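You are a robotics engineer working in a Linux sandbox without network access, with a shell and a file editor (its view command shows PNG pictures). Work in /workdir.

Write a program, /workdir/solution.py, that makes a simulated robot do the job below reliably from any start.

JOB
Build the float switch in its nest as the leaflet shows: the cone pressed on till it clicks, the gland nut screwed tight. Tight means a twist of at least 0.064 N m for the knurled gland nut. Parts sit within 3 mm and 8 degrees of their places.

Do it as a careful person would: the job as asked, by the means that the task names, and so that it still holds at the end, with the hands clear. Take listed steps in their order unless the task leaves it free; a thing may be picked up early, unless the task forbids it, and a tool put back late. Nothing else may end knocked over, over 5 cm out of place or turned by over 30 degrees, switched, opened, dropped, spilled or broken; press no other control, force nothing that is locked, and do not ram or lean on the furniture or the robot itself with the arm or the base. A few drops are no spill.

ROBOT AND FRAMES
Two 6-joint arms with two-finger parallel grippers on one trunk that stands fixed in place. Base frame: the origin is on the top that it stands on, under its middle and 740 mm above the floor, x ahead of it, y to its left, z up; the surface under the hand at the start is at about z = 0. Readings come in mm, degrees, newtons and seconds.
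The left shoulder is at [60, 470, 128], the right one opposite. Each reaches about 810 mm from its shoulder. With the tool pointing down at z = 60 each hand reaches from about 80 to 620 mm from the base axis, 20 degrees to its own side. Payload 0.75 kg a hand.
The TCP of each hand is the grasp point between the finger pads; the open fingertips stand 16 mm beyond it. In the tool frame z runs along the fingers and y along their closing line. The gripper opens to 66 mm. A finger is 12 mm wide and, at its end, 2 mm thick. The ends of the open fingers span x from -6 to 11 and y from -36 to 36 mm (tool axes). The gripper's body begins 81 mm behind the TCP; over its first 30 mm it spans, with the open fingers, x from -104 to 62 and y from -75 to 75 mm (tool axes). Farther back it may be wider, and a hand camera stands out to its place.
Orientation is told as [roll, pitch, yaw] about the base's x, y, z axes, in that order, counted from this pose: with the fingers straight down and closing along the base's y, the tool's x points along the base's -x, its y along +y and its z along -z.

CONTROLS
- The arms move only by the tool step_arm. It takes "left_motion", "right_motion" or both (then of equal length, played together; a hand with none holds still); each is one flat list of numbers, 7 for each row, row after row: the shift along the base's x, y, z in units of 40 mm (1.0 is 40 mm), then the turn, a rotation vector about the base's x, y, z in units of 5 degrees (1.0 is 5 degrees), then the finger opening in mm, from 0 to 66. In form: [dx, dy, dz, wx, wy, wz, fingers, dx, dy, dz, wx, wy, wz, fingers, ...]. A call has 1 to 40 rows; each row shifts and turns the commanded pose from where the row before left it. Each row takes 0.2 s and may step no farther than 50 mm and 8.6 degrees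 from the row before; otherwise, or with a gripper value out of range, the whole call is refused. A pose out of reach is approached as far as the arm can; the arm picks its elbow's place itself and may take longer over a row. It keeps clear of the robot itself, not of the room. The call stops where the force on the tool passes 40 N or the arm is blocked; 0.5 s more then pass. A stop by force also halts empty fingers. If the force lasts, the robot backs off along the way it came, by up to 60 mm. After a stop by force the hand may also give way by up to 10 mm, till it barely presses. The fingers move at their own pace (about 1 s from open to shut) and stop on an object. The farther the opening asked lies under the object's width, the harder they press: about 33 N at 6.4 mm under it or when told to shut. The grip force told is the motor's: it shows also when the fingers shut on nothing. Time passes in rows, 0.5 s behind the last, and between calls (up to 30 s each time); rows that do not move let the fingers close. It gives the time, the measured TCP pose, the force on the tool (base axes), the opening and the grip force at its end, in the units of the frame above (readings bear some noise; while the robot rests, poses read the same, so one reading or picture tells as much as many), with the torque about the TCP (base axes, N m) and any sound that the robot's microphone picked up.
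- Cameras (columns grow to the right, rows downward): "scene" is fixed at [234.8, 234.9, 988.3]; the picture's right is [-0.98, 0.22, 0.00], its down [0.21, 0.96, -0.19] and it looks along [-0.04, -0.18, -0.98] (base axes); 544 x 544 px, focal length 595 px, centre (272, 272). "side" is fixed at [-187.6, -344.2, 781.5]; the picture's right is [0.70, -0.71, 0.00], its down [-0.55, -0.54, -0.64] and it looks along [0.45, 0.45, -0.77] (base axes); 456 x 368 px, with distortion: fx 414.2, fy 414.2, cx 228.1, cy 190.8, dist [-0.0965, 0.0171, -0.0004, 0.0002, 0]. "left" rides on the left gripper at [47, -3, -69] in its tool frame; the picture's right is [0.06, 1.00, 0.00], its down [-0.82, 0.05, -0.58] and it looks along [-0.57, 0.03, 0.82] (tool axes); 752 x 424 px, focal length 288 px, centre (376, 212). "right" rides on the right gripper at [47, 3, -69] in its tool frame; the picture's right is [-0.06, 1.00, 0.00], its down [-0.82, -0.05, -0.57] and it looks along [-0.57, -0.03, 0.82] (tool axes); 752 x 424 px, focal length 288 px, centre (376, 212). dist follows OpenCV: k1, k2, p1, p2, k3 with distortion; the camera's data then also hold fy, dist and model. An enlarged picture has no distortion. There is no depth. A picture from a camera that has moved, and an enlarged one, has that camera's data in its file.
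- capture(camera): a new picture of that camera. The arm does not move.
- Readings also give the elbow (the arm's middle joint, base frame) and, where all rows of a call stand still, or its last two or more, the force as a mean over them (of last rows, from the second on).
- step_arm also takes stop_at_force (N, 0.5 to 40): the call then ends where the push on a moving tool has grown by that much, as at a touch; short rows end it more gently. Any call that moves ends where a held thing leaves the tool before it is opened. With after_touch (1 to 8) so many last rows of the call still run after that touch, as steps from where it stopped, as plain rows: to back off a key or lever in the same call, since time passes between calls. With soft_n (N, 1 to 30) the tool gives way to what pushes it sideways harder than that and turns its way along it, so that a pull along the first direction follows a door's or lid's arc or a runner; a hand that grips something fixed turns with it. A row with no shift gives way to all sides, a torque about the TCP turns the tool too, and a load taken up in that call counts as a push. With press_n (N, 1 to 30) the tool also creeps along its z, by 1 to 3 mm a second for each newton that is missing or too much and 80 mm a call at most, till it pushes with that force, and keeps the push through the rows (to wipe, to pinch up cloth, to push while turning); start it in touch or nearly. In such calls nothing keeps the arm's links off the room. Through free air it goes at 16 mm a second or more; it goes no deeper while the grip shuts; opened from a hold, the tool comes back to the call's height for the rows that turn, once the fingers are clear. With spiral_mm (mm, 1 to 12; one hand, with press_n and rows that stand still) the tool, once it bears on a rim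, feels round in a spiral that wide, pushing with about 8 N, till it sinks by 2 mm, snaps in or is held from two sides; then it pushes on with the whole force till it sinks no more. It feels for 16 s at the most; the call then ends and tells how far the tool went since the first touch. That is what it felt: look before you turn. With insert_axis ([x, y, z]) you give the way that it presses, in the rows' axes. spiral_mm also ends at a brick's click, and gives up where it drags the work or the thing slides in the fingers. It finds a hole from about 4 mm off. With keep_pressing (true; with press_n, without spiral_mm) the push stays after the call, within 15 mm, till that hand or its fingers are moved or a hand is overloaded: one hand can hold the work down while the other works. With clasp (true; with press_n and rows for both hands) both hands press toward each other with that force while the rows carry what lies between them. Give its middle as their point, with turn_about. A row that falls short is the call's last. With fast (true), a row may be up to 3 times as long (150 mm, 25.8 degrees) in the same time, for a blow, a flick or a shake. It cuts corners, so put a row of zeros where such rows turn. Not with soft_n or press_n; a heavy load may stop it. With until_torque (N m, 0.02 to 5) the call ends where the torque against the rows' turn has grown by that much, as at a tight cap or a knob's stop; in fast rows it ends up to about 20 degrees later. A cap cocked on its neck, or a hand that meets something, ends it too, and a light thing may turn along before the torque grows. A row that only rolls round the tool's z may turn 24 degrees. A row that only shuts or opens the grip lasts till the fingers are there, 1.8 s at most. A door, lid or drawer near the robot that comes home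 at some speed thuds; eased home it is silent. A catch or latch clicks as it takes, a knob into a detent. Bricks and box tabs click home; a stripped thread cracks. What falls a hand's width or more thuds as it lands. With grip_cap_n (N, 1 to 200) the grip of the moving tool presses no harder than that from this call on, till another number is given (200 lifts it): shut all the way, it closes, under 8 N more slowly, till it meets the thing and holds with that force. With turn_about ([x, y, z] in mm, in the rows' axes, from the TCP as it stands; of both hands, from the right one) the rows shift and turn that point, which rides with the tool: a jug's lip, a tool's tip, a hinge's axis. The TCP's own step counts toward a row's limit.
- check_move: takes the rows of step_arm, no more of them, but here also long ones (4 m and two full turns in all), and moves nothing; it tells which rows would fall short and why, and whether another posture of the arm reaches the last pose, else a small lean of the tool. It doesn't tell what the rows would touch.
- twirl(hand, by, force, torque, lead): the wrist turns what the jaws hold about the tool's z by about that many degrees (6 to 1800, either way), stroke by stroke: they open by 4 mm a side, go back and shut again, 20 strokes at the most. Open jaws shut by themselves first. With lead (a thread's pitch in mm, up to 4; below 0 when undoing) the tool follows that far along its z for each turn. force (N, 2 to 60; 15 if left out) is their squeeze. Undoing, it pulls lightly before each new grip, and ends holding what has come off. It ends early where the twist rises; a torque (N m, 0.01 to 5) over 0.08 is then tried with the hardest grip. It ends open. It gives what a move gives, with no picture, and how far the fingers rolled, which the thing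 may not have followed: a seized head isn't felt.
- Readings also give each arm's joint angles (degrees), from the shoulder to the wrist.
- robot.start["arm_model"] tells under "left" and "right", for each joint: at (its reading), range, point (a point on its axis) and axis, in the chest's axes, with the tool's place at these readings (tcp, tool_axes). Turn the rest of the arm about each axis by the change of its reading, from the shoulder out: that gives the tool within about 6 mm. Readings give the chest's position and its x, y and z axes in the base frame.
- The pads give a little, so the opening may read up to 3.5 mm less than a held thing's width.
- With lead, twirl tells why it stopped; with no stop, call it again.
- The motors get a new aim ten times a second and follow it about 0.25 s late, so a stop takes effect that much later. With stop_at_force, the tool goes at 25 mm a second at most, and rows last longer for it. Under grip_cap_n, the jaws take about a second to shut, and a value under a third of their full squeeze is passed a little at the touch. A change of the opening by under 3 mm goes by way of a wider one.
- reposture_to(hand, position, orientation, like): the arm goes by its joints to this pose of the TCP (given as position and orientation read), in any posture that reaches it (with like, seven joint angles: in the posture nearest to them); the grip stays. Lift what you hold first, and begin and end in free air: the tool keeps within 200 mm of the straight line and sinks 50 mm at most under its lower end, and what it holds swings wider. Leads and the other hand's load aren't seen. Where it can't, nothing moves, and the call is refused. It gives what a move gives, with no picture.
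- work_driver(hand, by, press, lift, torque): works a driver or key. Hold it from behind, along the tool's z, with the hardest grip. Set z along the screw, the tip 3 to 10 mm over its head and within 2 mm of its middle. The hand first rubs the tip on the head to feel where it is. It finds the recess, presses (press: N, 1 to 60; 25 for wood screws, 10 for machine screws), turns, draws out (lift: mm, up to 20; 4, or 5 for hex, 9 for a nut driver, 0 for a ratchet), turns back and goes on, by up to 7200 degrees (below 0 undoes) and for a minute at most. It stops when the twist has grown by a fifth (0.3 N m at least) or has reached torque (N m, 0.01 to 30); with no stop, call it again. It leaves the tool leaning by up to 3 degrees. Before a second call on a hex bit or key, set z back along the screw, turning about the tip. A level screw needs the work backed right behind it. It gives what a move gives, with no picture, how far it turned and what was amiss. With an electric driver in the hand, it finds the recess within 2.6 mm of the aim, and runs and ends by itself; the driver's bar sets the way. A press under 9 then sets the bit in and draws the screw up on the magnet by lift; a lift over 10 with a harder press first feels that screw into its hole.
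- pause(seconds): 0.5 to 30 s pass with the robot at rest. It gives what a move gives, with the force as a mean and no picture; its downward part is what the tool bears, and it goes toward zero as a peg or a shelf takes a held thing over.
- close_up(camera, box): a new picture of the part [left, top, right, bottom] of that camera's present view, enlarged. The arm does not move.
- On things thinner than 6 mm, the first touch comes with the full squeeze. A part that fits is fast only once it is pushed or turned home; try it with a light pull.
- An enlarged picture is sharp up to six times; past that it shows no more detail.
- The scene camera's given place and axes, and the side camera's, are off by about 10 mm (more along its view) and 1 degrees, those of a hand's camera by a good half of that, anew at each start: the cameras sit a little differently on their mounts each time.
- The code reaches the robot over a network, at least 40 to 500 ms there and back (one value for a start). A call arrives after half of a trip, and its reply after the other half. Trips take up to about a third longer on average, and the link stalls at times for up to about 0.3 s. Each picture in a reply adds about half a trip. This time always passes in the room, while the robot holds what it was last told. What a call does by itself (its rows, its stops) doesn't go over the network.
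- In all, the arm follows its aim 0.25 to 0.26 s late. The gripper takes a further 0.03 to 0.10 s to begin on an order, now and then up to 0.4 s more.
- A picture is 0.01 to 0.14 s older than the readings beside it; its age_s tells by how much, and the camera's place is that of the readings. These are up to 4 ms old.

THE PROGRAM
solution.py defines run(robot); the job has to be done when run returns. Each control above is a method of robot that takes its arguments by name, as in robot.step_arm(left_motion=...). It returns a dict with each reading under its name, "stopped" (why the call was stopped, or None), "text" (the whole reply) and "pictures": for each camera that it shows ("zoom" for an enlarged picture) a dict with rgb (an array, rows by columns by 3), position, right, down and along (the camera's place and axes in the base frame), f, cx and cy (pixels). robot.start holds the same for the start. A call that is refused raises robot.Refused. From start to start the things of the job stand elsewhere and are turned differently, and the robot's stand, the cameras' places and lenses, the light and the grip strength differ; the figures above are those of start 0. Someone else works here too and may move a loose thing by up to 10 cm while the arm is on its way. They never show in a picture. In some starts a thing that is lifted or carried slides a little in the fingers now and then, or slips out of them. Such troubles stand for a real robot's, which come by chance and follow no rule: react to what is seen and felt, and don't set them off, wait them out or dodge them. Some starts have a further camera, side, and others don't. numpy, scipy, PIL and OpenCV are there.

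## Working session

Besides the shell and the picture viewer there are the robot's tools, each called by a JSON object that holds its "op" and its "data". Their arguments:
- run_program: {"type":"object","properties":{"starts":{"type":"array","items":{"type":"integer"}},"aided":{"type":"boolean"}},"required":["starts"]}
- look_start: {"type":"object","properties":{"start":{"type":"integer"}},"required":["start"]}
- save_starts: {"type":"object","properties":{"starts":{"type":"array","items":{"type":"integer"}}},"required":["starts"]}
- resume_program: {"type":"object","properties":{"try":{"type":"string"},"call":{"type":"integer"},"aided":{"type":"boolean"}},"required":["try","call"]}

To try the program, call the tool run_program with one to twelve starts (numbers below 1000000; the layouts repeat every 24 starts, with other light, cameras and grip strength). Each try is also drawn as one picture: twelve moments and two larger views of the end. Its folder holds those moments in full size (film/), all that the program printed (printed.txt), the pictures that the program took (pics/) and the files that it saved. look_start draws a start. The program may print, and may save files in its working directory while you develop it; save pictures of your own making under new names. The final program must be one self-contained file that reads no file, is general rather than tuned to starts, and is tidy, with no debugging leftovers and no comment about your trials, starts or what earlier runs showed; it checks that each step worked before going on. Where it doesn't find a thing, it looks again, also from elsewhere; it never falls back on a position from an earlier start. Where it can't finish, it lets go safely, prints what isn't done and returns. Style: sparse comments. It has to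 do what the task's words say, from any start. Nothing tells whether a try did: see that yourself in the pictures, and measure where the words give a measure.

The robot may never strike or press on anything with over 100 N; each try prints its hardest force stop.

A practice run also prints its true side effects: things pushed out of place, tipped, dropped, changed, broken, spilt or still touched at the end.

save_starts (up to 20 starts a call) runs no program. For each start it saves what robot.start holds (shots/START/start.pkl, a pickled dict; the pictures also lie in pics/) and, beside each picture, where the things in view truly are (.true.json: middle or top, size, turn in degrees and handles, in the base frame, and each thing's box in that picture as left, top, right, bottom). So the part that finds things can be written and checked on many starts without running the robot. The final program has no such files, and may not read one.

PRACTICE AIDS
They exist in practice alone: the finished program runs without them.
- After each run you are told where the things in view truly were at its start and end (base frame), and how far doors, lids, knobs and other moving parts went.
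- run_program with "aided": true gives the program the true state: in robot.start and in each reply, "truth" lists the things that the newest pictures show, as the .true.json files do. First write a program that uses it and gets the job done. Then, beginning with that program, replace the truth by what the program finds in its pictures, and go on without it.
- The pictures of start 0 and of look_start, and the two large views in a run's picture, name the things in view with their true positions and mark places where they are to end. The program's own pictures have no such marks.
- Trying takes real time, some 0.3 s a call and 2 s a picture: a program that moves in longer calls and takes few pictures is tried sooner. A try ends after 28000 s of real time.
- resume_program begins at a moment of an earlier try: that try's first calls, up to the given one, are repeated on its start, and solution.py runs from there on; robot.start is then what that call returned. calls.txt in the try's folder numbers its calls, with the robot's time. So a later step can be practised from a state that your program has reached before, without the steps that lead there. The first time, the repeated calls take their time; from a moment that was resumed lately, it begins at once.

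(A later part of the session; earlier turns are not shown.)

```bash
cd /workdir && cat dev/h_job.py
```

```text
# ---------------------------------------------------------------- the job

YAWS = np.arange(36) * 10 * DEG
LEANS = np.array([0, 12, -12, 24, -24, 34, -34]) * DEG
PITCH = 1.5
FREE_TURN, FULL_TURN = 2135 * DEG, 2175 * DEG  # the fingers' turn till the nut bears, and till it is hard down
CREEP = 10 * DEG  # the float turns along in its nest by about this much meanwhile
SNUG, TIGHT = 0.075, 0.11  # N m


def clearly(name):
    """The share of a part's edges that a picture bears out when the fit is right."""
    return 0.63 if name in ("carrier", "cone") else 0.48


def grip_pose(name, place, yaw, lean):
    tips = PARTS[name].tips + 4 * abs(math.sin(lean))
    return pointing_down(place.p + UP * tips, yaw, lean) @ Pose((0 if name == "nut" else -1.5, 0, -16))


class Job:
    def __init__(self, robot):
        self.bench = Bench(robot)
        self.practised, self.tried, self.done = set(), [], []
        self.arm = self.bench.arms["left"]
        self.carried = None
        self.turned = 0.0
        self.steps = [("finding the parts", self.begin), ("clearing the nest", self.clear_nest),
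                      *((f"fitting the {part.title}", partial(self.add, name)) for name, part in PARTS.items()),
                      ("tightening the gland nut", self.tighten)]

    # -- getting to know the bench

    def begin(self):
        bench = self.bench
        bench.sight_mast()
        bench.sight_leaflet()
        for arm in bench.arms.values():
            bench.sight_fingers(arm, bench.pictures[arm.side])
        bench.survey(["nest", *PARTS])
        if bench.missing("nest"):
            raise Failed("the nest isn't to be seen")
        for arm in sorted(bench.arms.values(), key=lambda a: norm(a.linkage.shoulder - bench.place("nest").p)):
            self.practise(arm, "nest")

    def take(self, arm):
        """Gives the bench to one arm."""
        self.bench.park(self.bench.other(arm))
        self.arm = arm

    def practise(self, arm, name):
        """Looks at a thing from three sides, which shows the errors of this arm's joints and camera."""
        bench, taken, seen = self.bench, [], 0
        for far in (140, 105, 105, 170, 130, 200):
            poses = [pointing_down(bench.place(name).p + UP * 10, yaw, lean) @ Pose((0.3 * far - 28, 0, -far))
                     for yaw in YAWS for lean in LEANS]
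            stances = np.array([arm.linkage.stance(pose) for pose in poses])
            clear = bench.room(arm, alone=True).clearance(stances)
            novelty = np.min([abs(wrap(stances[:, 3] - s[3])) + 2 * abs(stances[:, 4] - s[4]) for s in taken] or [0], 0)
            merit = np.minimum(clear, 35 if seen else 60) + 12 * np.minimum(novelty, 2) - 20 * abs(stances[:, 4])
            merit[clear < (15 if seen else 25)] = -np.inf
            k = np.argmax(merit)
            if np.isinf(merit[k]):
                continue
            self.take(arm)
            bench.travel(arm, poses[k], comfort=50 if seen else 70)
            if not taken:
                bench.sight_fingers(arm)
            taken.append(stances[k])
            seen += bool(bench.sight(arm.side, name, 3))
            if seen == 3:
                self.practised.add(arm.side)
                bench.sight_leaflet()
                return

    # -- choosing a grip

    def clearances(self, arm, name, poses, rises, without):
        """The least clearance of each pose on its way straight up."""
        room = self.bench.room(arm, PARTS[name].opening, (None, None), without, alone=True)
        stances = np.array([arm.linkage.stance(pose) for pose in poses])
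        return np.min([room.clearance(stances + [0, 0, rise, 0, 0]) for rise in rises], 0)

    def pick_clearances(self, arm, name, place, lean):
        poses = [grip_pose(name, place, yaw, lean) for yaw in YAWS]
        if name not in self.bench.built:
            return self.clearances(arm, name, poses, (0, 12, 25, 50), [name])
        off_centre = place.p - self.bench.place("nest").p
        beside = np.array([36 - 5 * abs(off_centre[:2] @ pose.R[:2, 1]) for pose in poses])
        return np.minimum(self.clearances(arm, name, poses, (0, 12, 25, 50), ["nest", *self.bench.built]), beside)

    def seat(self, name):
        return self.bench.place("nest") @ upright(UP * PARTS[name].seat, CREEP)

    def hover(self, name):
        """How far over its seat a part clears what is built."""
        return max([20] + [PARTS[n].seat + PARTS[n].height for n in self.done]) + 20 - PARTS[name].seat

    def fit_clearances(self, arm, name, poses):
        rise = self.hover(name)
        return self.clearances(arm, name, poses, (0, rise / 2, rise), ["nest", *self.bench.built])

    def sweep(self, arm):
        """The widest run of rolls, first and last, in which a hand can turn the nut."""
        rolls = np.arange(155, -156, -10) * DEG
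        bearing = arm.linkage.stance(self.seat("nut"))[0]
        poses = [grip_pose("nut", self.seat("nut"), bearing + roll, 0) for roll in rolls]
        runs, count = ndimage.label(self.fit_clearances(arm, "nut", poses) > 12)
        rolls = max([rolls[:1]] + [rolls[runs == k + 1] for k in range(count)], key=len)
        return rolls[0], rolls[-1]

    def choose(self, name, place, to_fit=True):
        """The grip (arm, yaw, lean) that leaves most room at the part and at the nest, and that room."""
        options = []
        for arm in self.bench.arms.values():
            stretch = max(arm.linkage.stance(self.seat(name))[1] - 460, 0) / 15 * to_fit
            for lean in LEANS[:1 if to_fit and name in ("cone", "nut") else None]:
                room = pick = self.pick_clearances(arm, name, place, lean)
                if to_fit and pick.max() > -50:
                    there = self.fit_clearances(arm, name, [grip_pose(name, self.seat(name), y, lean) for y in YAWS])
                    steps = round((self.seat(name).yaw - place.yaw) / (10 * DEG))
                    turned = np.maximum(np.roll(there, -steps), np.roll(there, 18 - steps))
                    room = np.minimum(pick, turned if name == "carrier" else there.max())
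                merit = np.minimum(room, 30) + 0.05 * pick - 30 * abs(lean) + 2 * (arm is self.arm) - stretch
                merit = merit - 60 * abs(np.cos(YAWS) * place.R[1, 2] - np.sin(YAWS) * place.R[0, 2])
                for tried in self.tried:
                    if tried[0] is arm:
                        merit = merit - 12 * np.exp(-(wrap(YAWS - tried[1]) / 0.6) ** 2)
                k = np.argmax(merit)
                options.append((merit[k], room[k], (arm, YAWS[k], lean)))
        _, room, grip = max(options, key=lambda option: option[0])
        return grip, room

    # -- picking up and setting down

    def pick(self, name, to_fit=True):
        """Picks a part up. Tells whether the grip will also do at the nest."""
        bench, part = self.bench, PARTS[name]
        while True:
            if bench.missing(name):
                bench.survey([name])
            if bench.missing(name):
                raise Failed(f"the {part.title} isn't to be seen")
            planned = bench.place(name)
            (arm, yaw, lean), room = self.choose(name, planned, to_fit)
            if to_fit and room < 6:
                return self.pick(name, False)
            if room < 0:
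                raise Failed(f"no hand gets at the {part.title}")
            if arm.side in self.practised:
                break
            self.practise(arm, name)
            if arm.side not in self.practised:
                bench.loose.pop(name, None)
                raise Failed(f"the {arm.side} hand's camera doesn't make out the {part.title}")
        self.take(arm)
        self.tried.append((arm, yaw))
        arm.opening = part.opening
        over = part.height - part.tips
        bench.travel(arm, grip_pose(name, planned, yaw, lean).shifted(UP * max(over + 28, 62 - part.tips)))
        place = self.look_at(arm, name, 20)
        if norm((place.p - planned.p)[:2]) > 20:
            raise Failed(f"the {part.title} has been moved")
        arm.settle(grip_pose(name, place, yaw, lean).shifted(UP * (over + 7)), 2.0, slop=3)
        place = self.look_at(arm, name, 4)
        goal = grip_pose(name, place, yaw, lean)
        arm.settle(goal.shifted(UP * (over + 4)), 1.2, slop=6)
        arm.straight(goal.shifted(UP), 6)
        arm.settle(goal, 0.9)
        arm.set_fingers(0)
        if not part.width - 5 < arm.gap < part.width + 2:
            raise Failed(f"the fingers don't close on the {part.title}")
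        hold = arm.pose.inv() @ (place if name in bench.built else upright(place.p, place.yaw))
        arm.held, arm.hold = name, hold.shifted([0, -hold(UP * part.tips)[1], 0])
        bench.loose.pop(name, None)
        bench.built.pop(name, None)
        arm.straight(arm.pose.shifted(UP * 25), 8)
        self.check_hold(arm)
        return to_fit

    def look_at(self, arm, name, margin):
        place = self.bench.sight(arm.side, name, margin)
        if not place:
            self.bench.loose.pop(name, None)
            raise Failed(f"the {PARTS[name].title} isn't where it was")
        return place

    def check_hold(self, arm):
        if arm.gap < 7:
            name, arm.held = arm.held, None
            raise Failed(f"the {PARTS[name].title} has slipped out of the fingers")

    def feel_hold(self, arm, view=None):
        """Measures how the part lies in the fingers."""
        name, part = arm.held, PARTS[arm.held]
        self.check_hold(arm)
        if name == "ball":
            return
        view = view or self.bench.view(arm.side, (arm.pose @ arm.hold)(cube(UP * part.height / 2, part.radius + 15)))
        tool, seen = arm.pose, view.camera
        hiders = [(solids, tool.inv() @ pose) for solids, pose in self.bench.hiders(arm.side, name, tool.p)]
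        view.camera = tool.inv() @ seen
        wide = [5, 1, 5, 0.015, 0.12, 0.06 if arm.gap > part.width - 5 else 0.3]
        found = refit(view, SHAPES[name], arm.hold, [1.5, 0.7, 1.5, 0.008, 0.012, 0.02], wide, hiders, clearly(name) - 0.08)
        view.camera = seen
        if found.support > 0.3:
            arm.hold = found.pose

    def let_go(self, arm):
        part = PARTS[arm.held]
        arm.set_fingers(part.width + 4.5)
        arm.held = None
        arm.straight(arm.pose.shifted(UP * (part.height - part.tips + 20)), 6)

    def set_down(self, arm):
        """Stands the held part on the mat, where it can be picked up for the nest."""
        bench, name, options = self.bench, arm.held, []
        self.feel_hold(arm)
        for spot in bench.free_spots(PARTS[name].radius + 15):
            poses = [upright(spot, yaw) @ arm.hold.inv() for yaw in YAWS]
            clear = np.minimum(self.clearances(arm, name, poses, (0, 25, 50), []), 40)
            if clear.max() > 5:
                rolls = np.array([arm.linkage.stance(pose)[3] for pose in poses])
                yaw = YAWS[np.argmax(clear - abs(rolls - arm.stance[3]))]
                options.append((min(clear.max(), self.choose(name, upright(spot, yaw))[1]), upright(spot, yaw)))
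                if options[-1][0] > 25 - len(options) / 3:
                    break
        if not options:
            raise Failed(f"there is no room to set the {PARTS[name].title} down")
        place = max(options, key=lambda option: option[0])[1]
        bench.travel(arm, place.shifted(UP * 25) @ arm.hold.inv())
        self.feel_hold(arm)
        arm.settle(place.shifted(UP * 5) @ arm.hold.inv(), 3.0, slop=4)
        arm.straight(place.shifted(-UP * 1.5) @ arm.hold.inv(), 2)
        self.check_hold(arm)
        felt = Fit(upright((arm.pose @ arm.hold).p * [1, 1, 0], place.yaw), information=np.diag([0.3, 0.3, 0, 0, 0, 300]))
        bench.enter(arm.side, name, bench.calibration.camera(arm.side), felt, True)
        self.let_go(arm)
        self.look_at(arm, name, 12)

    # -- fitting

    def landmark(self, arm, view, name, target):
        """Gives a part's seat as this arm sees it, going by the nearest thing under it that shows well."""
        bench = self.bench
        shift = target.p - self.seat(name).p
        for mark in (n for n in dict.fromkeys([PARTS[name].onto, "cup", "nest"]) if n == "nest" or n in self.done):
            place = bench.place(mark)
            found = fit(view, SHAPES[mark], place.shifted(shift), [2.5, 2.5, 0.9, 0.005, 0.005, 0.01],
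                        bench.hiders(arm.side, mark, place.p), 80)
            if found.support > 0.35 and found.count > 60:
                level = min(PARTS[name].mouth - place.p[2], 20 if mark == "nest" else PARTS[mark].height)
                x, y, _ = found.pose(UP * level)
                return Pose((x, y, PARTS[name].seat + 0.85 * (found.pose.p - place.p)[2]), target.R)

    def take_aim(self, arm, target):
        """Looks at the held part and at what it goes into."""
        name, part = arm.held, PARTS[arm.held]
        foot = (arm.pose @ arm.hold).p
        around = np.vstack([cube(foot + UP * part.height / 2, np.array([part.radius + 6] * 2 + [part.height / 2])),
                            cube(target.p * [1, 1, 0] + UP * 15, np.array([50, 50, 8]))])
        view = self.bench.view(arm.side, around)
        self.feel_hold(arm, view)
        target = self.landmark(arm, view, name, target)
        if not target:
            raise Failed(f"the seat of the {part.title} doesn't show")
        return target

    def bring(self, arm):
        """Carries the held part over its seat. Gives the seat's pose."""
        name, seat = arm.held, self.seat(arm.held)
        yaws = seat.yaw + np.array([0, math.pi]) if name == "carrier" else YAWS
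        poses = [upright(seat.p, yaw) @ arm.hold.inv() for yaw in yaws]
        rolls = np.array([arm.linkage.stance(pose)[3] for pose in poses])
        clear = self.fit_clearances(arm, name, poses)
        if clear.max() < 2:
            raise Failed(f"this grip on the {PARTS[name].title} won't do at the nest")
        merit = np.minimum(clear, 45) - 2 * abs(rolls - arm.stance[3]) - 100 * (clear < 2)
        target = upright(seat.p, yaws[np.argmax(merit)])
        self.bench.travel(arm, target.shifted(UP * self.hover(name)) @ arm.hold.inv())
        return self.take_aim(arm, target)

    def line_up(self, arm, target):
        """Holds the part just over the mouth of its seat, upright and centred."""
        name, part = arm.held, PARTS[arm.held]
        above = UP * (part.mouth - part.seat + 3.5)
        if self.hover(name) > above[2] + 15:
            arm.settle(target.shifted(UP * self.hover(name)) @ arm.hold.inv(), 1.5, arm.hold.p, 4)
        for tolerance in (1.0, 0.5, 0.5):
            arm.settle(target.shifted(above) @ arm.hold.inv(), tolerance, arm.hold.p, 2)
            before = target.p - arm.hold.p
            target = self.take_aim(arm, target)
            if norm(target.p - arm.hold.p - before) < 1.5:
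                break
        arm.settle(target.shifted(above) @ arm.hold.inv(), 0.8 if name == "ball" else 0.45, arm.hold.p, 2.5)
        return target

    def insert(self, arm, target):
        """Lowers the part into its seat. The ball, and the gasket, which wedges easily, only go into its mouth."""
        name, part = arm.held, PARTS[arm.held]
        depth = {"ball": 0, "gasket": 4, "carrier": 5.5, "nut": 1}.get(name, part.mouth - part.seat)
        mouth = target.shifted(UP * (part.mouth - part.seat))

        def short():
            return (arm.pose @ arm.hold).p[2] - mouth.p[2] + depth

        arm.lower(mouth.p - UP * {"ball": 0, "gasket": 3}.get(name, 1.5), arm.hold.p)
        if name not in ("ball", "gasket"):
            arm.straight(mouth.shifted(-UP * (depth + 1)) @ arm.hold.inv(), 2.5)
            for force in {"cone": (12, 22), "nut": (4,)}.get(name, (3, 8)):
                if arm.heard if name == "cone" else short() < 1.0:
                    break
                arm.bear(force)
        if arm.strain.any():
            arm.bear(0)
        self.feel_hold(arm)
        return arm.heard if name == "cone" else short() < 2.8 and tilt_of((arm.pose @ arm.hold).R) < 5 * DEG

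    def fit_in(self, arm):
        name, part = arm.held, PARTS[arm.held]
        self.carried, arm.heard = name, False
        target = self.bring(arm)
        for _ in range(3):
            target = self.line_up(arm, target)
            if self.insert(arm, target):
                break
            arm.straight(target.shifted(UP * (part.mouth - part.seat + 6)) @ arm.hold.inv(), 4)
            target = self.take_aim(arm, target)
        else:
            raise Failed(f"the {part.title} doesn't go home")
        self.let_go(arm)
        if not self.inspect(arm, name):
            raise Failed(f"the {part.title} doesn't sit in its place")

    def hangs(self, name):
        """Tells whether this is the gasket, caught askew round the cup's neck."""
        built = self.bench.built
        return name == "gasket" and name in built and norm(built[name].p[:2]) < 2 and built[name].p[2] < 56

    def press_gasket(self, arm):
        """Pushes the gasket down the neck with the fingertips, one of them on its high side."""
        bench, seat = self.bench, self.seat("gasket")
        poses = [grip_pose("gasket", seat, yaw, 0) for yaw in YAWS]
        lean = unit(bench.place("gasket").R[:2, 2] + 1e-6)
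        merit = [10 * abs(pose.R[:2, 1] @ lean) - abs(arm.linkage.stance(pose)[3] - arm.stance[3]) / 2 for pose in poses]
        yaw = YAWS[np.argmax(np.minimum(self.fit_clearances(arm, "gasket", poses), 15) + merit)]
        arm.opening = 55.5
        bench.travel(arm, grip_pose("gasket", seat.shifted(UP * 50), yaw, 0))
        for tolerance in (1.0, 0.5):
            seat = self.landmark(arm, bench.view(arm.side, cube(seat.p - UP * 10, 45)), "gasket", seat)
            if not seat:
                raise Failed("the seat of the gasket doesn't show")
            arm.settle(grip_pose("gasket", seat.shifted(UP * 23), yaw, 0), tolerance, slop=2)
        for rise in (15, 8):
            arm.lower(grip_pose("gasket", seat.shifted(UP * rise), yaw, 0).p, (0, 0, 0))
        del bench.built["gasket"]
        arm.straight(arm.pose.shifted(UP * 35), 6)

    def overlook(self, arm, name):
        """Takes the hand's camera over a part's seat, and then over it from other sides. Gives the pictures."""
        part, taken = PARTS[name], []
        top = self.bench.place("nest").p + UP * max(part.seat + part.height, part.mouth)
        poses = [pointing_down(top, yaw) @ Pose((-24, 0, -62)) for yaw in YAWS]
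        stances = np.array([arm.linkage.stance(pose) for pose in poses])
        for _ in range(3):
            clear = self.bench.room(arm).clearance(stances)
            wish = np.min([abs(stances[:, 3] - roll) for roll in taken], 0) if taken else -abs(stances[:, 3] - arm.stance[3])
            k = np.argmax(np.where(clear > 20, np.minimum(wish, 1.5), clear - 100))
            taken.append(stances[k, 3])
            self.bench.travel(arm, poses[k])
            yield self.bench.view(arm.side, cube(top / [1, 1, 2], np.array([50, 50, top[2] / 2])))

    def sight_in_seat(self, arm, view, name, due):
        """Fits a part that should stand at due on the nest. Gives its pose relative to that."""
        bench, part = self.bench, PARTS[name]
        bench.built[name] = due
        place, seat = bench.place(name), self.landmark(arm, view, name, self.seat(name))
        del bench.built[name]
        if not seat:
            return Fit(Pose())
        place = place.shifted(seat.p - self.seat(name).p)
        if name == "ball":
            ring = np.array([(math.cos(a), math.sin(a), 0) for a in YAWS])
            inner, rim = (np.median(view.sample(view.project(place.p + points)[None])[..., 1])
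                          for points in (ring * 3 + UP * 19, ring * 12 + UP * (part.mouth - part.seat)))
            return Fit(Pose(), float(inner > 0.3 * rim))
        found = refit(view, SHAPES[name], place, [1, 1, 1.2, 0.01, 0.01, 0.05], [3, 3, 6, 0.09, 0.09, 0.1],
                      bench.hiders(arm.side, name, place.p), clearly(name))
        return Fit(place.inv() @ found.pose, found.support)

    def inspect(self, arm, name):
        """Tells whether a part sits in its place. One that lies askew there is noted as such."""
        part = PARTS[name]
        due, middle = upright(UP * (part.seat + (self.nut_rise() if name == "nut" else 0)), CREEP), UP * part.height / 2
        off, tilt = (4.5, 15 * DEG) if name == "nut" else (2.8, 6 * DEG)  # a dome's tilt hardly shows from above
        best, home = Fit(None, 0.38), False
        for view in self.overlook(arm, name):
            found = self.sight_in_seat(arm, view, name, due)
            if found.support > best.support - (0 if home else 0.05):
                best = found
                square = name != "carrier" or abs(wrap(best.pose.yaw, math.pi)) < 3.5 * DEG
                clicked = name != "cone" or arm.heard
                home = norm(best.pose(middle) - middle) < off and tilt_of(best.pose.R) < tilt and square and clicked
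            if home and best.support > clearly(name):
                break
        if best.pose:
            self.bench.built[name] = due if home else due @ best.pose
        return home

    # -- the nut

    def nut_rise(self):
        return PITCH * max(FREE_TURN - self.turned, 0) / (2 * math.pi)

    def grip_nut(self, arm, seat, aside=0.0):
        """Grips the nut with the hand rolled back as far as there is room."""
        first = self.sweep(arm)[0]
        if first - arm.stance[3] > 5 * DEG:
            arm.roll(arm.stance[3] - first)
        goal = grip_pose("nut", seat.shifted(UP * self.nut_rise()), arm.linkage.stance(seat)[0] + first, 0)
        arm.settle(goal @ Pose((0, aside, 0)), 1.0)
        arm.set_fingers(0)
        if abs(arm.gap - PARTS["nut"].width + 1) > 3:
            raise Failed("the gland nut isn't in the fingers")

    def turn_nut(self, arm, angle, pace, torque, push=0.28):
        """Tells whether the torque stopped the turn. The push, a share of the squeeze, holds the float in its nest."""
        before = arm.stance[3]
        arm.bear(push * arm.squeeze)
        free = arm.roll(max(min(angle, before - self.sweep(arm)[1]), 3 * DEG), pace, until_torque=torque)
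        self.turned += before - arm.stance[3]
        return not free

    def free_nut(self, arm):
        arm.bear(0)
        arm.set_fingers(PARTS["nut"].opening)

    def wind(self, arm, seat, goal, torque, push=0.28):
        stalls = 0
        while self.turned < goal - 8 * DEG and stalls < 2:
            self.grip_nut(arm, seat)
            stalls = stalls + 1 if self.turn_nut(arm, goal - self.turned, 21 * DEG, torque, push) else 0
            self.free_nut(arm)

    def pull_tight(self, arm, seat):
        """Turns in small steps till the twist has shown twice. Gripped off centre, the float leans and holds best."""
        stalls = signs = 0
        for _ in range(8):
            self.grip_nut(arm, seat, 5.5)
            lowest = arm.pose.p[2] - 3.5
            for _ in range(8):
                stalled = self.turn_nut(arm, 6.5 * DEG, 3.3 * DEG, TIGHT)
                stalls, signs = stalls + stalled, signs + (stalled or arm.twist > TIGHT + 0.025)
                tight = stalls > 1 or signs > 1 and self.turned > FULL_TURN - 3 * DEG
                if tight or arm.pose.p[2] < lowest:
                    break
            self.free_nut(arm)
            if tight:
                return
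        raise Failed("the gland nut doesn't get tight")

    def tighten(self):
        bench = self.bench
        arm = max(bench.arms.values(), key=lambda a: np.subtract(*self.sweep(a)) * (1.6 if a is self.arm else 1))
        self.take(arm)
        arm.opening = PARTS["nut"].opening
        yaw = arm.linkage.stance(self.seat("nut"))[0] + self.sweep(arm)[0]
        above = grip_pose("nut", self.seat("nut").shifted(UP * (self.nut_rise() + 30)), yaw, 0)
        bench.travel(arm, above)
        seat = self.landmark(arm, bench.view(arm.side, cube(above.p * [1, 1, 0.4], 55)), "nut", self.seat("nut"))
        if not seat:
            raise Failed("the cone doesn't show")
        arm.settle(grip_pose("nut", seat.shifted(UP * (self.nut_rise() + 18)), yaw, 0), 1.2, slop=4)
        self.wind(arm, seat, FREE_TURN, SNUG)
        self.pull_tight(arm, seat)
        # A float that has turned along too far is turned on till the carrier in it lies square again.
        halves = math.ceil((self.turned - FULL_TURN - 7 * DEG) / math.pi)
        if halves > 0:
            self.wind(arm, seat, FULL_TURN + halves * math.pi, 2 * TIGHT, 0)
        arm.straight(arm.pose.shifted(UP * 35), 6)
        if self.nut_rise() > 0.7 or not self.inspect(arm, "nut"):
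            raise Failed("the gland nut binds before it is down on the cone")

    # -- the steps

    def back_off(self):
        """After a mishap: lifts the hand clear, and sets down what it holds."""
        arm = self.arm
        if not arm.held:
            arm.set_fingers(max(arm.opening, min(arm.gap + 8, 66)))
        if arm.pose.p[2] < 150:
            arm.straight(arm.pose.shifted(UP * min(160 - arm.pose.p[2], 50)), 6)
        if arm.held:
            self.set_down(arm)

    def attempt(self, step):
        """Does a step, and after a mishap does it again."""
        self.tried = []
        for again in range(5):
            try:
                if again:
                    self.back_off()
                return step()
            except Failed as mishap:
                print(f"Mishap: {mishap}. Trying again.")
        self.back_off()
        step()

    def clear_nest(self):
        if "ball" in self.bench.built:
            self.pick("ball", False)
            self.set_down(self.arm)

    def add(self, name):
        if self.hangs(name):
            self.press_gasket(self.arm)
        if not (self.carried == name and self.bench.missing(name) and self.inspect(self.arm, name)):
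            if self.hangs(name):
                raise Failed("the gasket hangs askew on the neck")
            self.carried = None
            if not self.pick(name):
                self.set_down(self.arm)
                self.pick(name)
            self.fit_in(self.arm)
        self.done.append(name)

    def run(self):
        while self.steps:
            try:
                self.attempt(self.steps[0][1])
            except (Failed, self.bench.robot.Refused) as mishap:
                print(f"Giving up: {mishap}. Not done: {', '.join(title for title, _ in self.steps)}.")
                break
            self.steps.pop(0)
        for withdraw in [self.back_off] * bool(self.steps) + [partial(self.bench.park, self.arm)]:
            try:
                withdraw()
            except (Failed, self.bench.robot.Refused) as mishap:
                print(f"The hand isn't clear: {mishap}.")


def run(robot):
    Job(robot).run()
```

```bash
cd /workdir && cat dev/c_fit.py dev/d_room.py
```

```text
# ---------------------------------------------------------------- pictures

def ramp(x, low, high):
    return np.clip((x - low) / (high - low), 0, 1)


class View:
    """A picture with its camera. Colours are scaled so that the bench mat looks the same in any light."""
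    MAT = np.array([62.0, 118.0, 86.0])

    def __init__(self, picture, camera=None, gain=None):
        self.camera = camera or self.told_camera(picture)
        self.f = float(picture["f"])
        self.centre = np.array([picture["cx"], picture["cy"]], float) - 0.5
        raw = np.asarray(picture["rgb"], np.float32)
        self.size = np.array(raw.shape[1::-1])
        self.gain = self.mat_gain(raw) if gain is None else gain
        self.image = cv2.GaussianBlur(raw, (0, 0), 0.7) * self.gain.astype(np.float32)

    @staticmethod
    def told_camera(picture):
        u, _, v = np.linalg.svd(np.column_stack([picture[k] for k in ("right", "down", "along")]))
        return Pose(picture["position"], u @ v)

    @classmethod
    def mat_gain(cls, raw):
        small = cv2.blur(raw, (5, 5))[::4, ::4].reshape(-1, 3)
        green = small[(small[:, 1] > 1.3 * small[:, 0]) & (small[:, 1] > 1.08 * small[:, 2]) & (small[:, 1] > 25)]
        return cls.MAT / np.median(green, 0) if len(green) > 200 else np.ones(3)

    def project(self, points):
        local = self.camera.inv()(points)
        return self.centre + self.f * local[..., :2] / np.maximum(local[..., 2:], 1e-3)

    def rays(self, uv):
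        xy = (np.asarray(uv, float) - self.centre) / self.f
        return unit(np.concatenate([xy, np.ones_like(xy[..., :1])], -1)) @ self.camera.R.T

    def on_level(self, uv, z):
        rays = self.rays(uv)
        return self.camera.p + rays * (z - self.camera.p[2]) / rays[..., 2:]

    def within(self, uv, margin=0):
        return ((uv >= margin) & (uv <= self.size - 1 - margin)).all(-1)

    def scale(self, point):
        """Pixels per mm at a point."""
        return self.f / max(self.camera.inv()(point)[2], 1.0)

    def sample(self, uv, image=None):
        uv = uv.astype(np.float32)
        return cv2.remap(self.image if image is None else image, uv[..., 0], uv[..., 1], cv2.INTER_LINEAR,
                         borderMode=cv2.BORDER_REPLICATE)


def likeness(colour, rgb):
    """How well (0 to 1) colours fit a colour's name."""
    r, g, b = rgb[..., 0] + 4, rgb[..., 1] + 4, rgb[..., 2] + 4
    if colour == "orange":
        return ramp(r / g, 1.1, 1.35) * ramp(r / b, 1.5, 2.2)
    if colour == "blue":
        return ramp(b / r, 1.5, 2.0) * ramp(b / g, 1.2, 1.5)
    if colour == "tan":
        return ramp(r / b, 1.3, 1.55) * ramp(r / g, 1.35, 1.22) * ramp(r / g, 0.95, 1.05)
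    if colour == "dark":
        return ramp(g - r, 42, 15) * ramp(g, 105, 75) * ramp(b / r, 2.0, 1.6) * ramp(r / b, 1.9, 1.45)
    mat = ramp(g / r, 1.25, 1.55) * ramp(g / b, 1.05, 1.2)
    if colour == "mat":
        return mat
    plain = (1 - mat) * ramp(r / b, 1.9, 1.45) * ramp(b / r, 2.0, 1.55)
    if colour == "black":
        return ramp(g, 85, 55) * np.maximum(plain, ramp(g, 45, 30) * ramp(r / b, 1.9, 1.45) * ramp(b / r, 2.0, 1.55))
    if colour == "white":
        return plain * ramp(g, 90, 150)
    return plain


class Fit:
    def __init__(self, pose, support=0.0, count=0, information=None):
        self.pose, self.support, self.count, self.information = pose, support, count, information


def visible_edges(view, solids, pose, hiders, spacing):
    """Edge points in view: place, pixel, pixel normal, colour, and whether the thing lies on either side."""
    eye = pose.inv()(view.camera.p)
    step = spacing / view.scale(pose.p)
    parts = [solid.edges(eye, step) for solid in solids]
    colours = np.concatenate([[solid.colour] * len(part) for solid, part in zip(solids, parts)])
    edges = np.vstack(parts)
    points = pose(edges[:, :3])
    uv = view.project(points)
    along = view.project(points + 0.1 * edges[:, 3:6] @ pose.R.T) - uv
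    lifted = points + 0.15 * edges[:, 6:] @ pose.R.T - view.camera.p
    far = np.linalg.norm(lifted, axis=1)
    keep = view.within(uv, 3) & (np.linalg.norm(along, axis=1) > 0.02 * view.scale(pose.p))
    keep[keep] = depth_of([(solids, pose), *hiders], view.camera.p, unit(lifted[keep])) > far[keep] - 0.1
    points, uv, colours, far = points[keep], uv[keep], colours[keep], far[keep]
    normal = unit(along[keep][:, ::-1] * [1, -1])
    own, free = [], np.ones(len(uv), bool)
    for side in (-2.0, 2.0):
        rays = view.rays(uv + side * normal)
        own.append(np.isfinite(depth_of([(solids, pose)], view.camera.p, rays)))
        free &= depth_of(hiders, view.camera.p, rays) > far - 1
    return points[free], uv[free], normal[free], colours[free], np.column_stack(own)[free]


def edge_candidates(view, uv, normal, colours, own, reach, best=4):
    """For each edge point the offsets and weights of the likeliest picture edges along its normal."""
    offsets = np.arange(-reach - 3, reach + 4, dtype=float)
    tangent = normal[:, ::-1] * [1, -1]
    line = uv[:, None] + offsets[:, None] * normal[:, None]
    profile = sum(view.sample(line + k * tangent[:, None]) for k in (-2.4, -0.8, 0.8, 2.4)) / 4
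    slope = np.linalg.norm(profile[:, 2:] - profile[:, :-2], axis=2)
    left, mid, right = slope[:, 1:-3], slope[:, 2:-2], slope[:, 3:-1]
    weight = mid ** 2 / (mid ** 2 + 12.0 ** 2) * ((mid >= left) & (mid > right)) * view.within(line[:, 3:-3], 1)
    sides = profile[:, :-6], profile[:, 6:]
    for colour in set(colours):
        rows = colours == colour
        like = [likeness(colour, side[rows]) for side in sides]
        mat = [likeness("mat", side[rows]) for side in sides]
        factor = 0.1 + 0.9 * np.maximum(*like)
        for k in (0, 1):
            factor = factor * np.where(own[rows, k, None], 1 - 0.8 * mat[k], 1 - 0.5 * like[k])
        weight[rows] *= factor
    place = offsets[3:-3] + np.clip((left - right) / (2 * np.minimum(left + right - 2 * mid, -1e-6)), -0.5, 0.5)
    order = np.argsort(-weight, axis=1)[:, :best]
    return np.take_along_axis(place, order, 1), np.take_along_axis(weight, order, 1)


def pixel_jacobian(view, points, normal, origin):
    local = view.camera.inv()(points)
    push = np.column_stack([normal, -(normal * local[:, :2]).sum(1) / local[:, 2]]) * view.f / local[:, 2:]
    push = push @ view.camera.R.T
    return np.hstack([push, np.cross(points - origin, push)])


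def fit(view, solids, guess, spread, hiders=(), tries=40):
    """Fits a shape to the edges in a picture. spread is the guess's doubt: 3 shifts (mm), 3 turns (rad)."""
    spread = np.array(spread, float)
    prior = np.diag(1 / spread ** 2)
    pose, result = guess, Fit(guess)
    random = np.random.default_rng(0)
    for stage in range(4):
        points, uv, normal, colours, own = visible_edges(view, solids, pose, hiders, 5.0)
        if len(uv) < 12:
            return Fit(guess)
        J = pixel_jacobian(view, points, normal, pose.p)
        doubt = np.percentile(np.linalg.norm(J * spread, axis=1), 80)
        reach = int(np.clip(2.2 * doubt, 5, 70)) if stage == 0 else (8, 4, 4)[stage - 1]
        place, weight = edge_candidates(view, uv, normal, colours, own, reach, 6 if stage == 0 else 3)
        back = pose.to(guess)
        steps = np.zeros((tries if stage == 0 else 1, 6))
        steps[1:] = random.normal(size=(len(steps) - 1, 6)) * spread
        outer = (J[:, :, None] * J[:, None]).reshape(-1, 36)
        for width in np.geomspace(max(reach / 5, 1.2), 1.5 if stage == 0 else 0.8, 10 if stage == 0 else 5):
            miss = place - (steps @ J.T)[:, :, None]
            w = weight * np.exp(-0.5 * (miss / width) ** 2)
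            w /= w.sum(2, keepdims=True) + 0.1
            information = (w.sum(2) @ outer).reshape(-1, 6, 6) / (3 * width) ** 2
            pull = (w * place).sum(2) @ J / (3 * width) ** 2 + prior @ back
            steps = np.linalg.solve(information + prior, pull[..., None])[..., 0]
        miss = place - (steps @ J.T)[:, :, None]
        match = (weight * np.exp(-0.5 * (miss / 1.3) ** 2)).max(2)
        k = np.argmax(match.sum(1) - (((steps - back) / spread) ** 2).sum(1))
        pose = pose.moved(steps[k])
        result = Fit(pose, float(match[k].mean()), len(uv), information[k])
    return result


def refit(view, solids, guess, narrow, wide, hiders, enough):
    """Fits a shape close to the guess, unless it clearly fits better farther off."""
    near, far = (fit(view, solids, guess, spread, hiders, 80) for spread in (narrow, wide))
    for step in np.random.default_rng(0).normal(size=(24, 6)) * wide * [1, 1, 1, 2, 2, 2]:
        if max(near.support, far.support) > enough:
            break
        far = max(far, fit(view, solids, far.pose.moved(step), wide, hiders, 80), key=lambda f: f.support)
    return far if far.support > near.support + 0.1 else near


def locate(view, solids, guess, reach, hiders=()):
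    """Slides a shape's coloured silhouette up to reach mm across the picture; gives the best pose and its score."""
    edges = np.vstack([solid.edges(guess.inv()(view.camera.p), 4.0)[:, :3] for solid in solids])
    outline = view.project(guess(edges))
    low, high = outline.min(0), outline.max(0)
    cell = max((high - low).max() / 60, 0.7)
    scale = view.scale(guess.p) / cell
    band, shift = max(2, int(4 * scale)), int(math.ceil(reach * scale))
    pad = band + shift + 1
    u, v = (low[k] + cell * np.arange(-pad, (high - low)[k] / cell + pad) for k in (0, 1))
    grid = np.stack(np.meshgrid(u, v), -1)
    rgb = view.sample(grid, cv2.blur(view.image, (int(cell) | 1,) * 2))
    seen = view.within(grid)
    if hiders:
        seen &= (depth_of(hiders, view.camera.p, view.rays(grid).reshape(-1, 3)) > norm(guess.p - view.camera.p)
                 ).reshape(seen.shape)
    inner = grid[shift:len(v) - shift, shift:len(u) - shift]
    rays = view.rays(inner).reshape(-1, 3)
    depths = np.array([depth_of([([solid], guess)], view.camera.p, rays).reshape(inner.shape[:2]) for solid in solids])
    body = np.isfinite(depths.min(0))
    rim = ndimage.binary_dilation(body, iterations=band) & ~body

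    def total(image, mask):
        return cv2.matchTemplate((image * seen).astype(np.float32), mask.astype(np.float32), cv2.TM_CCORR)

    def area(mask):
        return np.maximum(total(1, mask), 0.4 * mask.sum() + 1e-6)

    like = [likeness(solid.colour, rgb) for solid in solids]
    inside = sum(total(image, body & (depths.argmin(0) == k)) for k, image in enumerate(like)) / area(body)
    score = inside - 0.7 * total(like[0], rim) / area(rim)
    row, column = np.unravel_index(np.argmax(score), score.shape)
    middle = guess(edges.mean(0))
    ray = view.rays(view.project(middle) + cell * np.array([column - shift, row - shift]))
    axis = guess.R[:, 2] if abs(guess.R[:, 2] @ ray) > 0.4 else UP
    spot = view.camera.p + ray * ((middle - view.camera.p) @ axis) / (ray @ axis)
    return guess.shifted(spot - middle), float(score[row, column])


def find_leaflet(view):
    """Searches, coarse to fine, for the face with paper inside its edges and mat outside."""
    evidence = (likeness("white", view.image) - likeness("mat", view.image)).astype(np.float32)
    across, up = np.linspace(-190, 190, 12), np.linspace(20, 280, 6)
    best = np.zeros(3)
    for reach, step, span, notch, band in ((700, 28, 180, 8, 26), (32, 8, 8, 2, 12), (8, 2, 2, 0.5, 6)):
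        inside = [leaflet_face(across, [band]), leaflet_face([band - 210, 210 - band], up),
                  leaflet_face(across[1::3], up[1:4])]
        outside = [leaflet_face(across, [-2 * band]), leaflet_face([-210 - band, 210 + band], up)]
        points = np.vstack(inside + outside)
        signs = np.where(np.arange(len(points)) < sum(map(len, inside)), 1.0, -1.0)
        shifts = np.arange(-reach, reach + 1, step)
        spots = np.stack(np.meshgrid(shifts, shifts, [0]), -1).reshape(-1, 3) + [*best[:2], 0]
        options = []
        for yaw in best[2] + np.arange(-span, span + notch, notch) * DEG:
            uv = view.project(spots[:, None] + upright((0, 0, 0), yaw)(points))
            scores = (view.sample(uv, evidence) * view.within(uv)) @ signs / len(signs)
            options.append((scores.max(), *spots[scores.argmax(), :2], yaw))
        score, *best = max(options)
    return upright((*best[:2], 0), best[2]), score


def blobs(view, colour, level, inner, outer, blind):
    """Spots on the bench, best first, where a disc or ring of a colour lies with mat around it."""
    cell = 2.5 if outer < 40 else 5.0
    grid = np.stack(np.meshgrid(np.arange(-450, 750, cell), np.arange(-750, 750, cell), [level]), -1)[:, :, 0]
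    uv = view.project(grid)
    blur = max(0.4 * cell * view.scale(view.on_level(view.centre, 0)), 0.3)
    rgb = view.sample(uv, cv2.GaussianBlur(view.image, (0, 0), blur))
    seen = (view.within(uv) & (view.sample(uv, blind) == 0)).astype(np.float32)
    like, mat = likeness(colour, rgb), likeness("mat", rgb)
    size = math.ceil((1.3 * outer + 14) / cell)
    r = cell * np.hypot(*np.mgrid[-size:size + 1, -size:size + 1])

    def mean(image, mask):
        mask = mask.astype(np.float32) / mask.sum()
        return cv2.filter2D(image * seen, -1, mask) / np.maximum(cv2.filter2D(seen, -1, mask), 0.6)

    score = mean(like, (r >= inner) & (r <= outer)) * (0.2 + 0.8 * mean(mat, (r > 1.3 * outer + 5) & (r <= size * cell)))
    if inner:
        score *= mean(mat, r < inner - 6)
    peaks = (score == ndimage.maximum_filter(score, int(outer / cell) * 2 + 3)) & (score > 0.12)
    order = np.argsort(-score[peaks])
    return list(zip(grid[peaks][order] * [1, 1, 0], score[peaks][order]))


# ---------------------------------------------------------------- the arms' geometry and the room around them

class Linkage:
    """An arm's geometry. Its joints: bearing, rise, elbow, and the wrist's roll, pitch and roll.

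    A stance is a tool pose with a level closing line: bearing and radius from the shoulder, height, roll and lean.
    """
    AXES = np.array([(0, 0, 1), (0, -1, 0), (0, 1, 0), (1, 0, 0), (0, 1, 0), (1, 0, 0)], float)
    FLANGE = np.array([(0, 0, 1), (0, 1, 0), (-1, 0, 0)], float)
    LINKS = np.array([(130, 26, 0, 32), (170, 34, 0, 32), (210, 42, 0, 32), (250, 48, 0, 34), (290, 45, 0, 42),
                      (306, 0, 0, 44), (306, 0, 50, 42), (306, 0, 100, 30), (306, 0, 140, 30), (306, 0, 180, 32),
                      (306, 0, 220, 36), (306, 0, 260, 38)], float)

    def __init__(self, model, chest):
        points = np.array(model["point"]) + chest
        self.shoulder = points[1]
        self.upper, self.fore = norm(points[3] - points[1]), norm(points[5] - points[3])
        self.hand = norm(model["tcp"] + chest - points[5])

    def chain(self, q):
        """The tool's pose, and each joint's axis and place."""
        R, p, axes, places = np.eye(3), self.shoulder, [], []
        for angle, axis, length in zip(q, self.AXES, (0, self.upper, self.fore, 0, 0, self.hand)):
            axes.append(R @ axis)
            places.append(p)
            R = R @ turn(axis * angle)
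            p = p + R[:, 0] * length
        return Pose(p, R @ self.FLANGE), np.array(axes), np.array(places)

    def bends(self, radius, height):
        """Rise and elbow angle that put the wrist at this radius and height from the shoulder."""
        u, f, d = self.upper, self.fore, np.hypot(radius, height)
        rise = np.arctan2(height, radius) + np.arccos(np.clip((u * u + d * d - f * f) / (2 * u * d), -1, 1))
        return rise, np.arccos(np.clip((d * d - u * u - f * f) / (2 * u * f), -1, 1))

    def joints(self, pose):
        x, y, z = pose.p - self.hand * pose.R[:, 2] - self.shoulder
        bearing = math.atan2(y, x)
        rise, elbow = self.bends(math.hypot(x, y), z)
        M = turn((0, rise - elbow, 0)) @ turn(-UP * bearing) @ pose.R @ self.FLANGE.T
        return np.array([bearing, rise, elbow, math.atan2(M[1, 0], -M[2, 0]), math.acos(np.clip(M[0, 0], -1, 1)),
                         math.atan2(M[0, 1], M[0, 2])])

    def stance(self, pose):
        x, y, _ = pose.p - self.shoulder
        bearing, yaw = math.atan2(y, x), math.atan2(-pose.R[0, 1], pose.R[1, 1])
        return np.array([bearing, math.hypot(x, y), pose.p[2], wrap(yaw - bearing), math.asin(pose.R[2, 0])])

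    def tools(self, stances):
        bearing, radius, z, roll, lean = stances.T
        c, s, cl, sl = np.cos(bearing + roll), np.sin(bearing + roll), np.cos(lean), np.sin(lean)
        p = np.column_stack([radius * np.cos(bearing), radius * np.sin(bearing), z]) + [*self.shoulder[:2], 0]
        return p, np.array([[-c * cl, -s, -c * sl], [-s * cl, c, -s * sl], [sl, 0 * c, -cl]]).transpose(2, 0, 1)

    def pose(self, stance):
        return Pose(*(v[0] for v in self.tools(stance[None])))

    def balls(self, stances, hand):
        """Spheres (x, y, z, radius) that cover the arm in each stance, and how far (roughly mm) it is within reach."""
        p, R = self.tools(stances)
        wrist = p - self.hand * R[:, :, 2] - self.shoulder
        radius, outward = np.hypot(*wrist[:, :2].T), unit(wrist * [1, 1, 0])
        rise, elbow = self.bends(radius, wrist[:, 2])
        along, back, fore = (np.cos(a)[:, None] * outward + np.outer(np.sin(a), UP)
                             for a in (rise, rise + math.pi / 2, rise - elbow))
        links = self.LINKS[:, :3] @ np.stack([along, back, fore], 1) + self.shoulder
        centres = np.concatenate([links, p[:, None] + hand[:, :3] @ R.transpose(0, 2, 1)], 1)
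        radii = np.tile(np.r_[self.LINKS[:, 3], hand[:, 3]], (len(p), 1))
        pitch = np.arccos(np.clip((fore * R[:, :, 2]).sum(1), -1, 1))
        leeway = [self.upper + self.fore - 3 - np.linalg.norm(wrist, axis=1), radius - 100,
                  300 * (122 * DEG - pitch), 300 * (pitch - 20 * DEG), 300 * (168 * DEG - abs(stances[:, 3])),
                  300 * (165 * DEG - abs(stances[:, 0]))]
        return np.dstack([centres, radii]).astype(np.float32), np.min(leeway, 0)


def hand_balls(gap):
    body = [(0, 0, -100, 24), (47, 0, -72, 18), (40, 0, -100, 20), (-45, 0, -105, 24), (-85, 0, -108, 26),
            (-115, 0, -115, 30), (0, 0, -140, 42), (0, 0, -195, 48)]
    for side in (-1, 1):
        body += [(0, 30 * side, -100, 24), (0, 60 * side, -100, 22)]
        body += [(x, side * (gap / 2 + y), z, r) for x, y, z, r in
                 ((2.5, 1, 12, 4.5), (2, 3, 3, 7), (1, 7, -10, 11), (-1, 12, -28, 16), (-5, 14, -55, 22))]
    return np.array(body, float)


def leaflet_face(across, up):
    """Points on the leaflet's printed face, counted from the middle of its bottom edge."""
    across, up = (v.ravel() for v in np.meshgrid(across, up))
    return np.column_stack([across, 0.5 * up - 96.5, np.maximum(0.866 * up, 0)])


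LEAFLET = Block("white", np.vstack([leaflet_face([-210, 210], [0, 306]), [(-210, 100, 0), (210, 100, 0)],
                                    [(-210, 62, 265), (210, 62, 265)]]))
POLE = np.array([-4.0, 0, 110]), unit(np.array([-0.335, 0, 1])), 17.0


def post_distance(balls, posts):
    """From each sphere to the nearest of some upright cylinders (x, y, radius, height)."""
    if not len(posts):
        return np.full(balls.shape[:-1], np.inf)
    x, y, radius, height = np.array(posts, np.float32).T
    aside = np.hypot(balls[..., :1] - x, balls[..., 1:2] - y) - radius
    above = balls[..., 2:3] - height
    distance = np.hypot(np.maximum(aside, 0), np.maximum(above, 0)) + np.minimum(np.maximum(aside, above), 0)
    return distance.min(-1) - balls[..., 3]


class Room:
    """What one arm must keep clear of: fixed posts, loose things as posts, the leaflet, the pole and the other arm."""

    def __init__(self, linkage, hand, fixed, loose, leaflet, other):
        self.linkage, self.hand = linkage, hand
        self.fixed, self.loose, self.leaflet, self.other = fixed, loose, leaflet, other

    def clearance(self, stances):
        """The least distance to anything in each stance. Distances to the small loose things count double."""
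        balls, leeway = self.linkage.balls(np.atleast_2d(stances), self.hand)
        centres, radii = balls[..., :3], balls[..., 3]
        foot, axis, radius = POLE
        local = self.leaflet.inv()(centres)
        hand = balls[:, -len(self.hand):]
        distances = [post_distance(hand, self.fixed), 2 * post_distance(hand, self.loose),
                     np.linalg.norm(np.cross(centres - foot, axis), axis=-1) - radius - radii,
                     (local @ LEAFLET.planes[:, :3].T + LEAFLET.planes[:, 3]).max(-1) - radii]
        if len(self.other):
            squares = ((centres ** 2).sum(-1)[..., None] + (self.other[:, :3] ** 2).sum(-1)
                       - 2 * centres @ self.other[:, :3].T)
            distances.append((np.sqrt(np.abs(squares)) - self.other[:, 3]).min(-1) - radii)
        return np.minimum(np.hstack(distances).min(1), 2 * leeway)

    def route(self, start, goal, comfort):
        """Corner stances from start to goal that keep their distance, and the least clearance on the way."""
        scale = np.array([400, 1, 1, 100, 400.0])
        share = ((np.arange(10) + 0.5) / 10)[:, None]
        random = np.random.default_rng(0)

        def judge(vias):
            corners = np.concatenate([np.tile(start, (len(vias), 1, 1)), vias, np.tile(goal, (len(vias), 1, 1))], 1)
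            legs = np.diff(corners, axis=1)
            stances = corners[:, :-1, None] + share * legs[:, :, None]
            clear = self.clearance(stances.reshape(-1, 5)).reshape(stances.shape[:3])
            lack = np.maximum(1 - clear / comfort, 0)
            cost = (1 + 10 * lack ** 2).mean(2) * np.linalg.norm(legs * scale, axis=2)
            return cost.sum(1) + 100 * np.maximum(ends - clear.min((1, 2)), 0), clear.min((1, 2))

        ends = min(0.6 * comfort, *self.clearance([start, goal]))
        best = start + np.array([[1 / 3], [2 / 3]]) * (goal - start)
        cost, clear = judge(best[None])
        if clear[0] >= comfort:
            return [start, goal], clear[0]
        high = np.array([start, goal])
        high[:, 2] = max(start[2], goal[2])
        for attempt in range(3):
            for spread in (140, 140, 90, 60, 40, 25, 15):
                vias = random.normal(size=(60, 2, 5)) * (random.random((60, 2, 5)) < 0.5) * spread / scale
                vias[:30] += best
                vias[30:] += high if spread > 100 else best
                vias[0], vias[30] = best, high
                vias[..., 2] = np.maximum(vias[..., 2], min(start[2], goal[2]))
                cost, clear = judge(vias)
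                best = vias[np.argmin(cost)]
            if clear[np.argmin(cost)] > min(ends - 3, 10):
                break
        return [start, *best, goal], clear[np.argmin(cost)]
```

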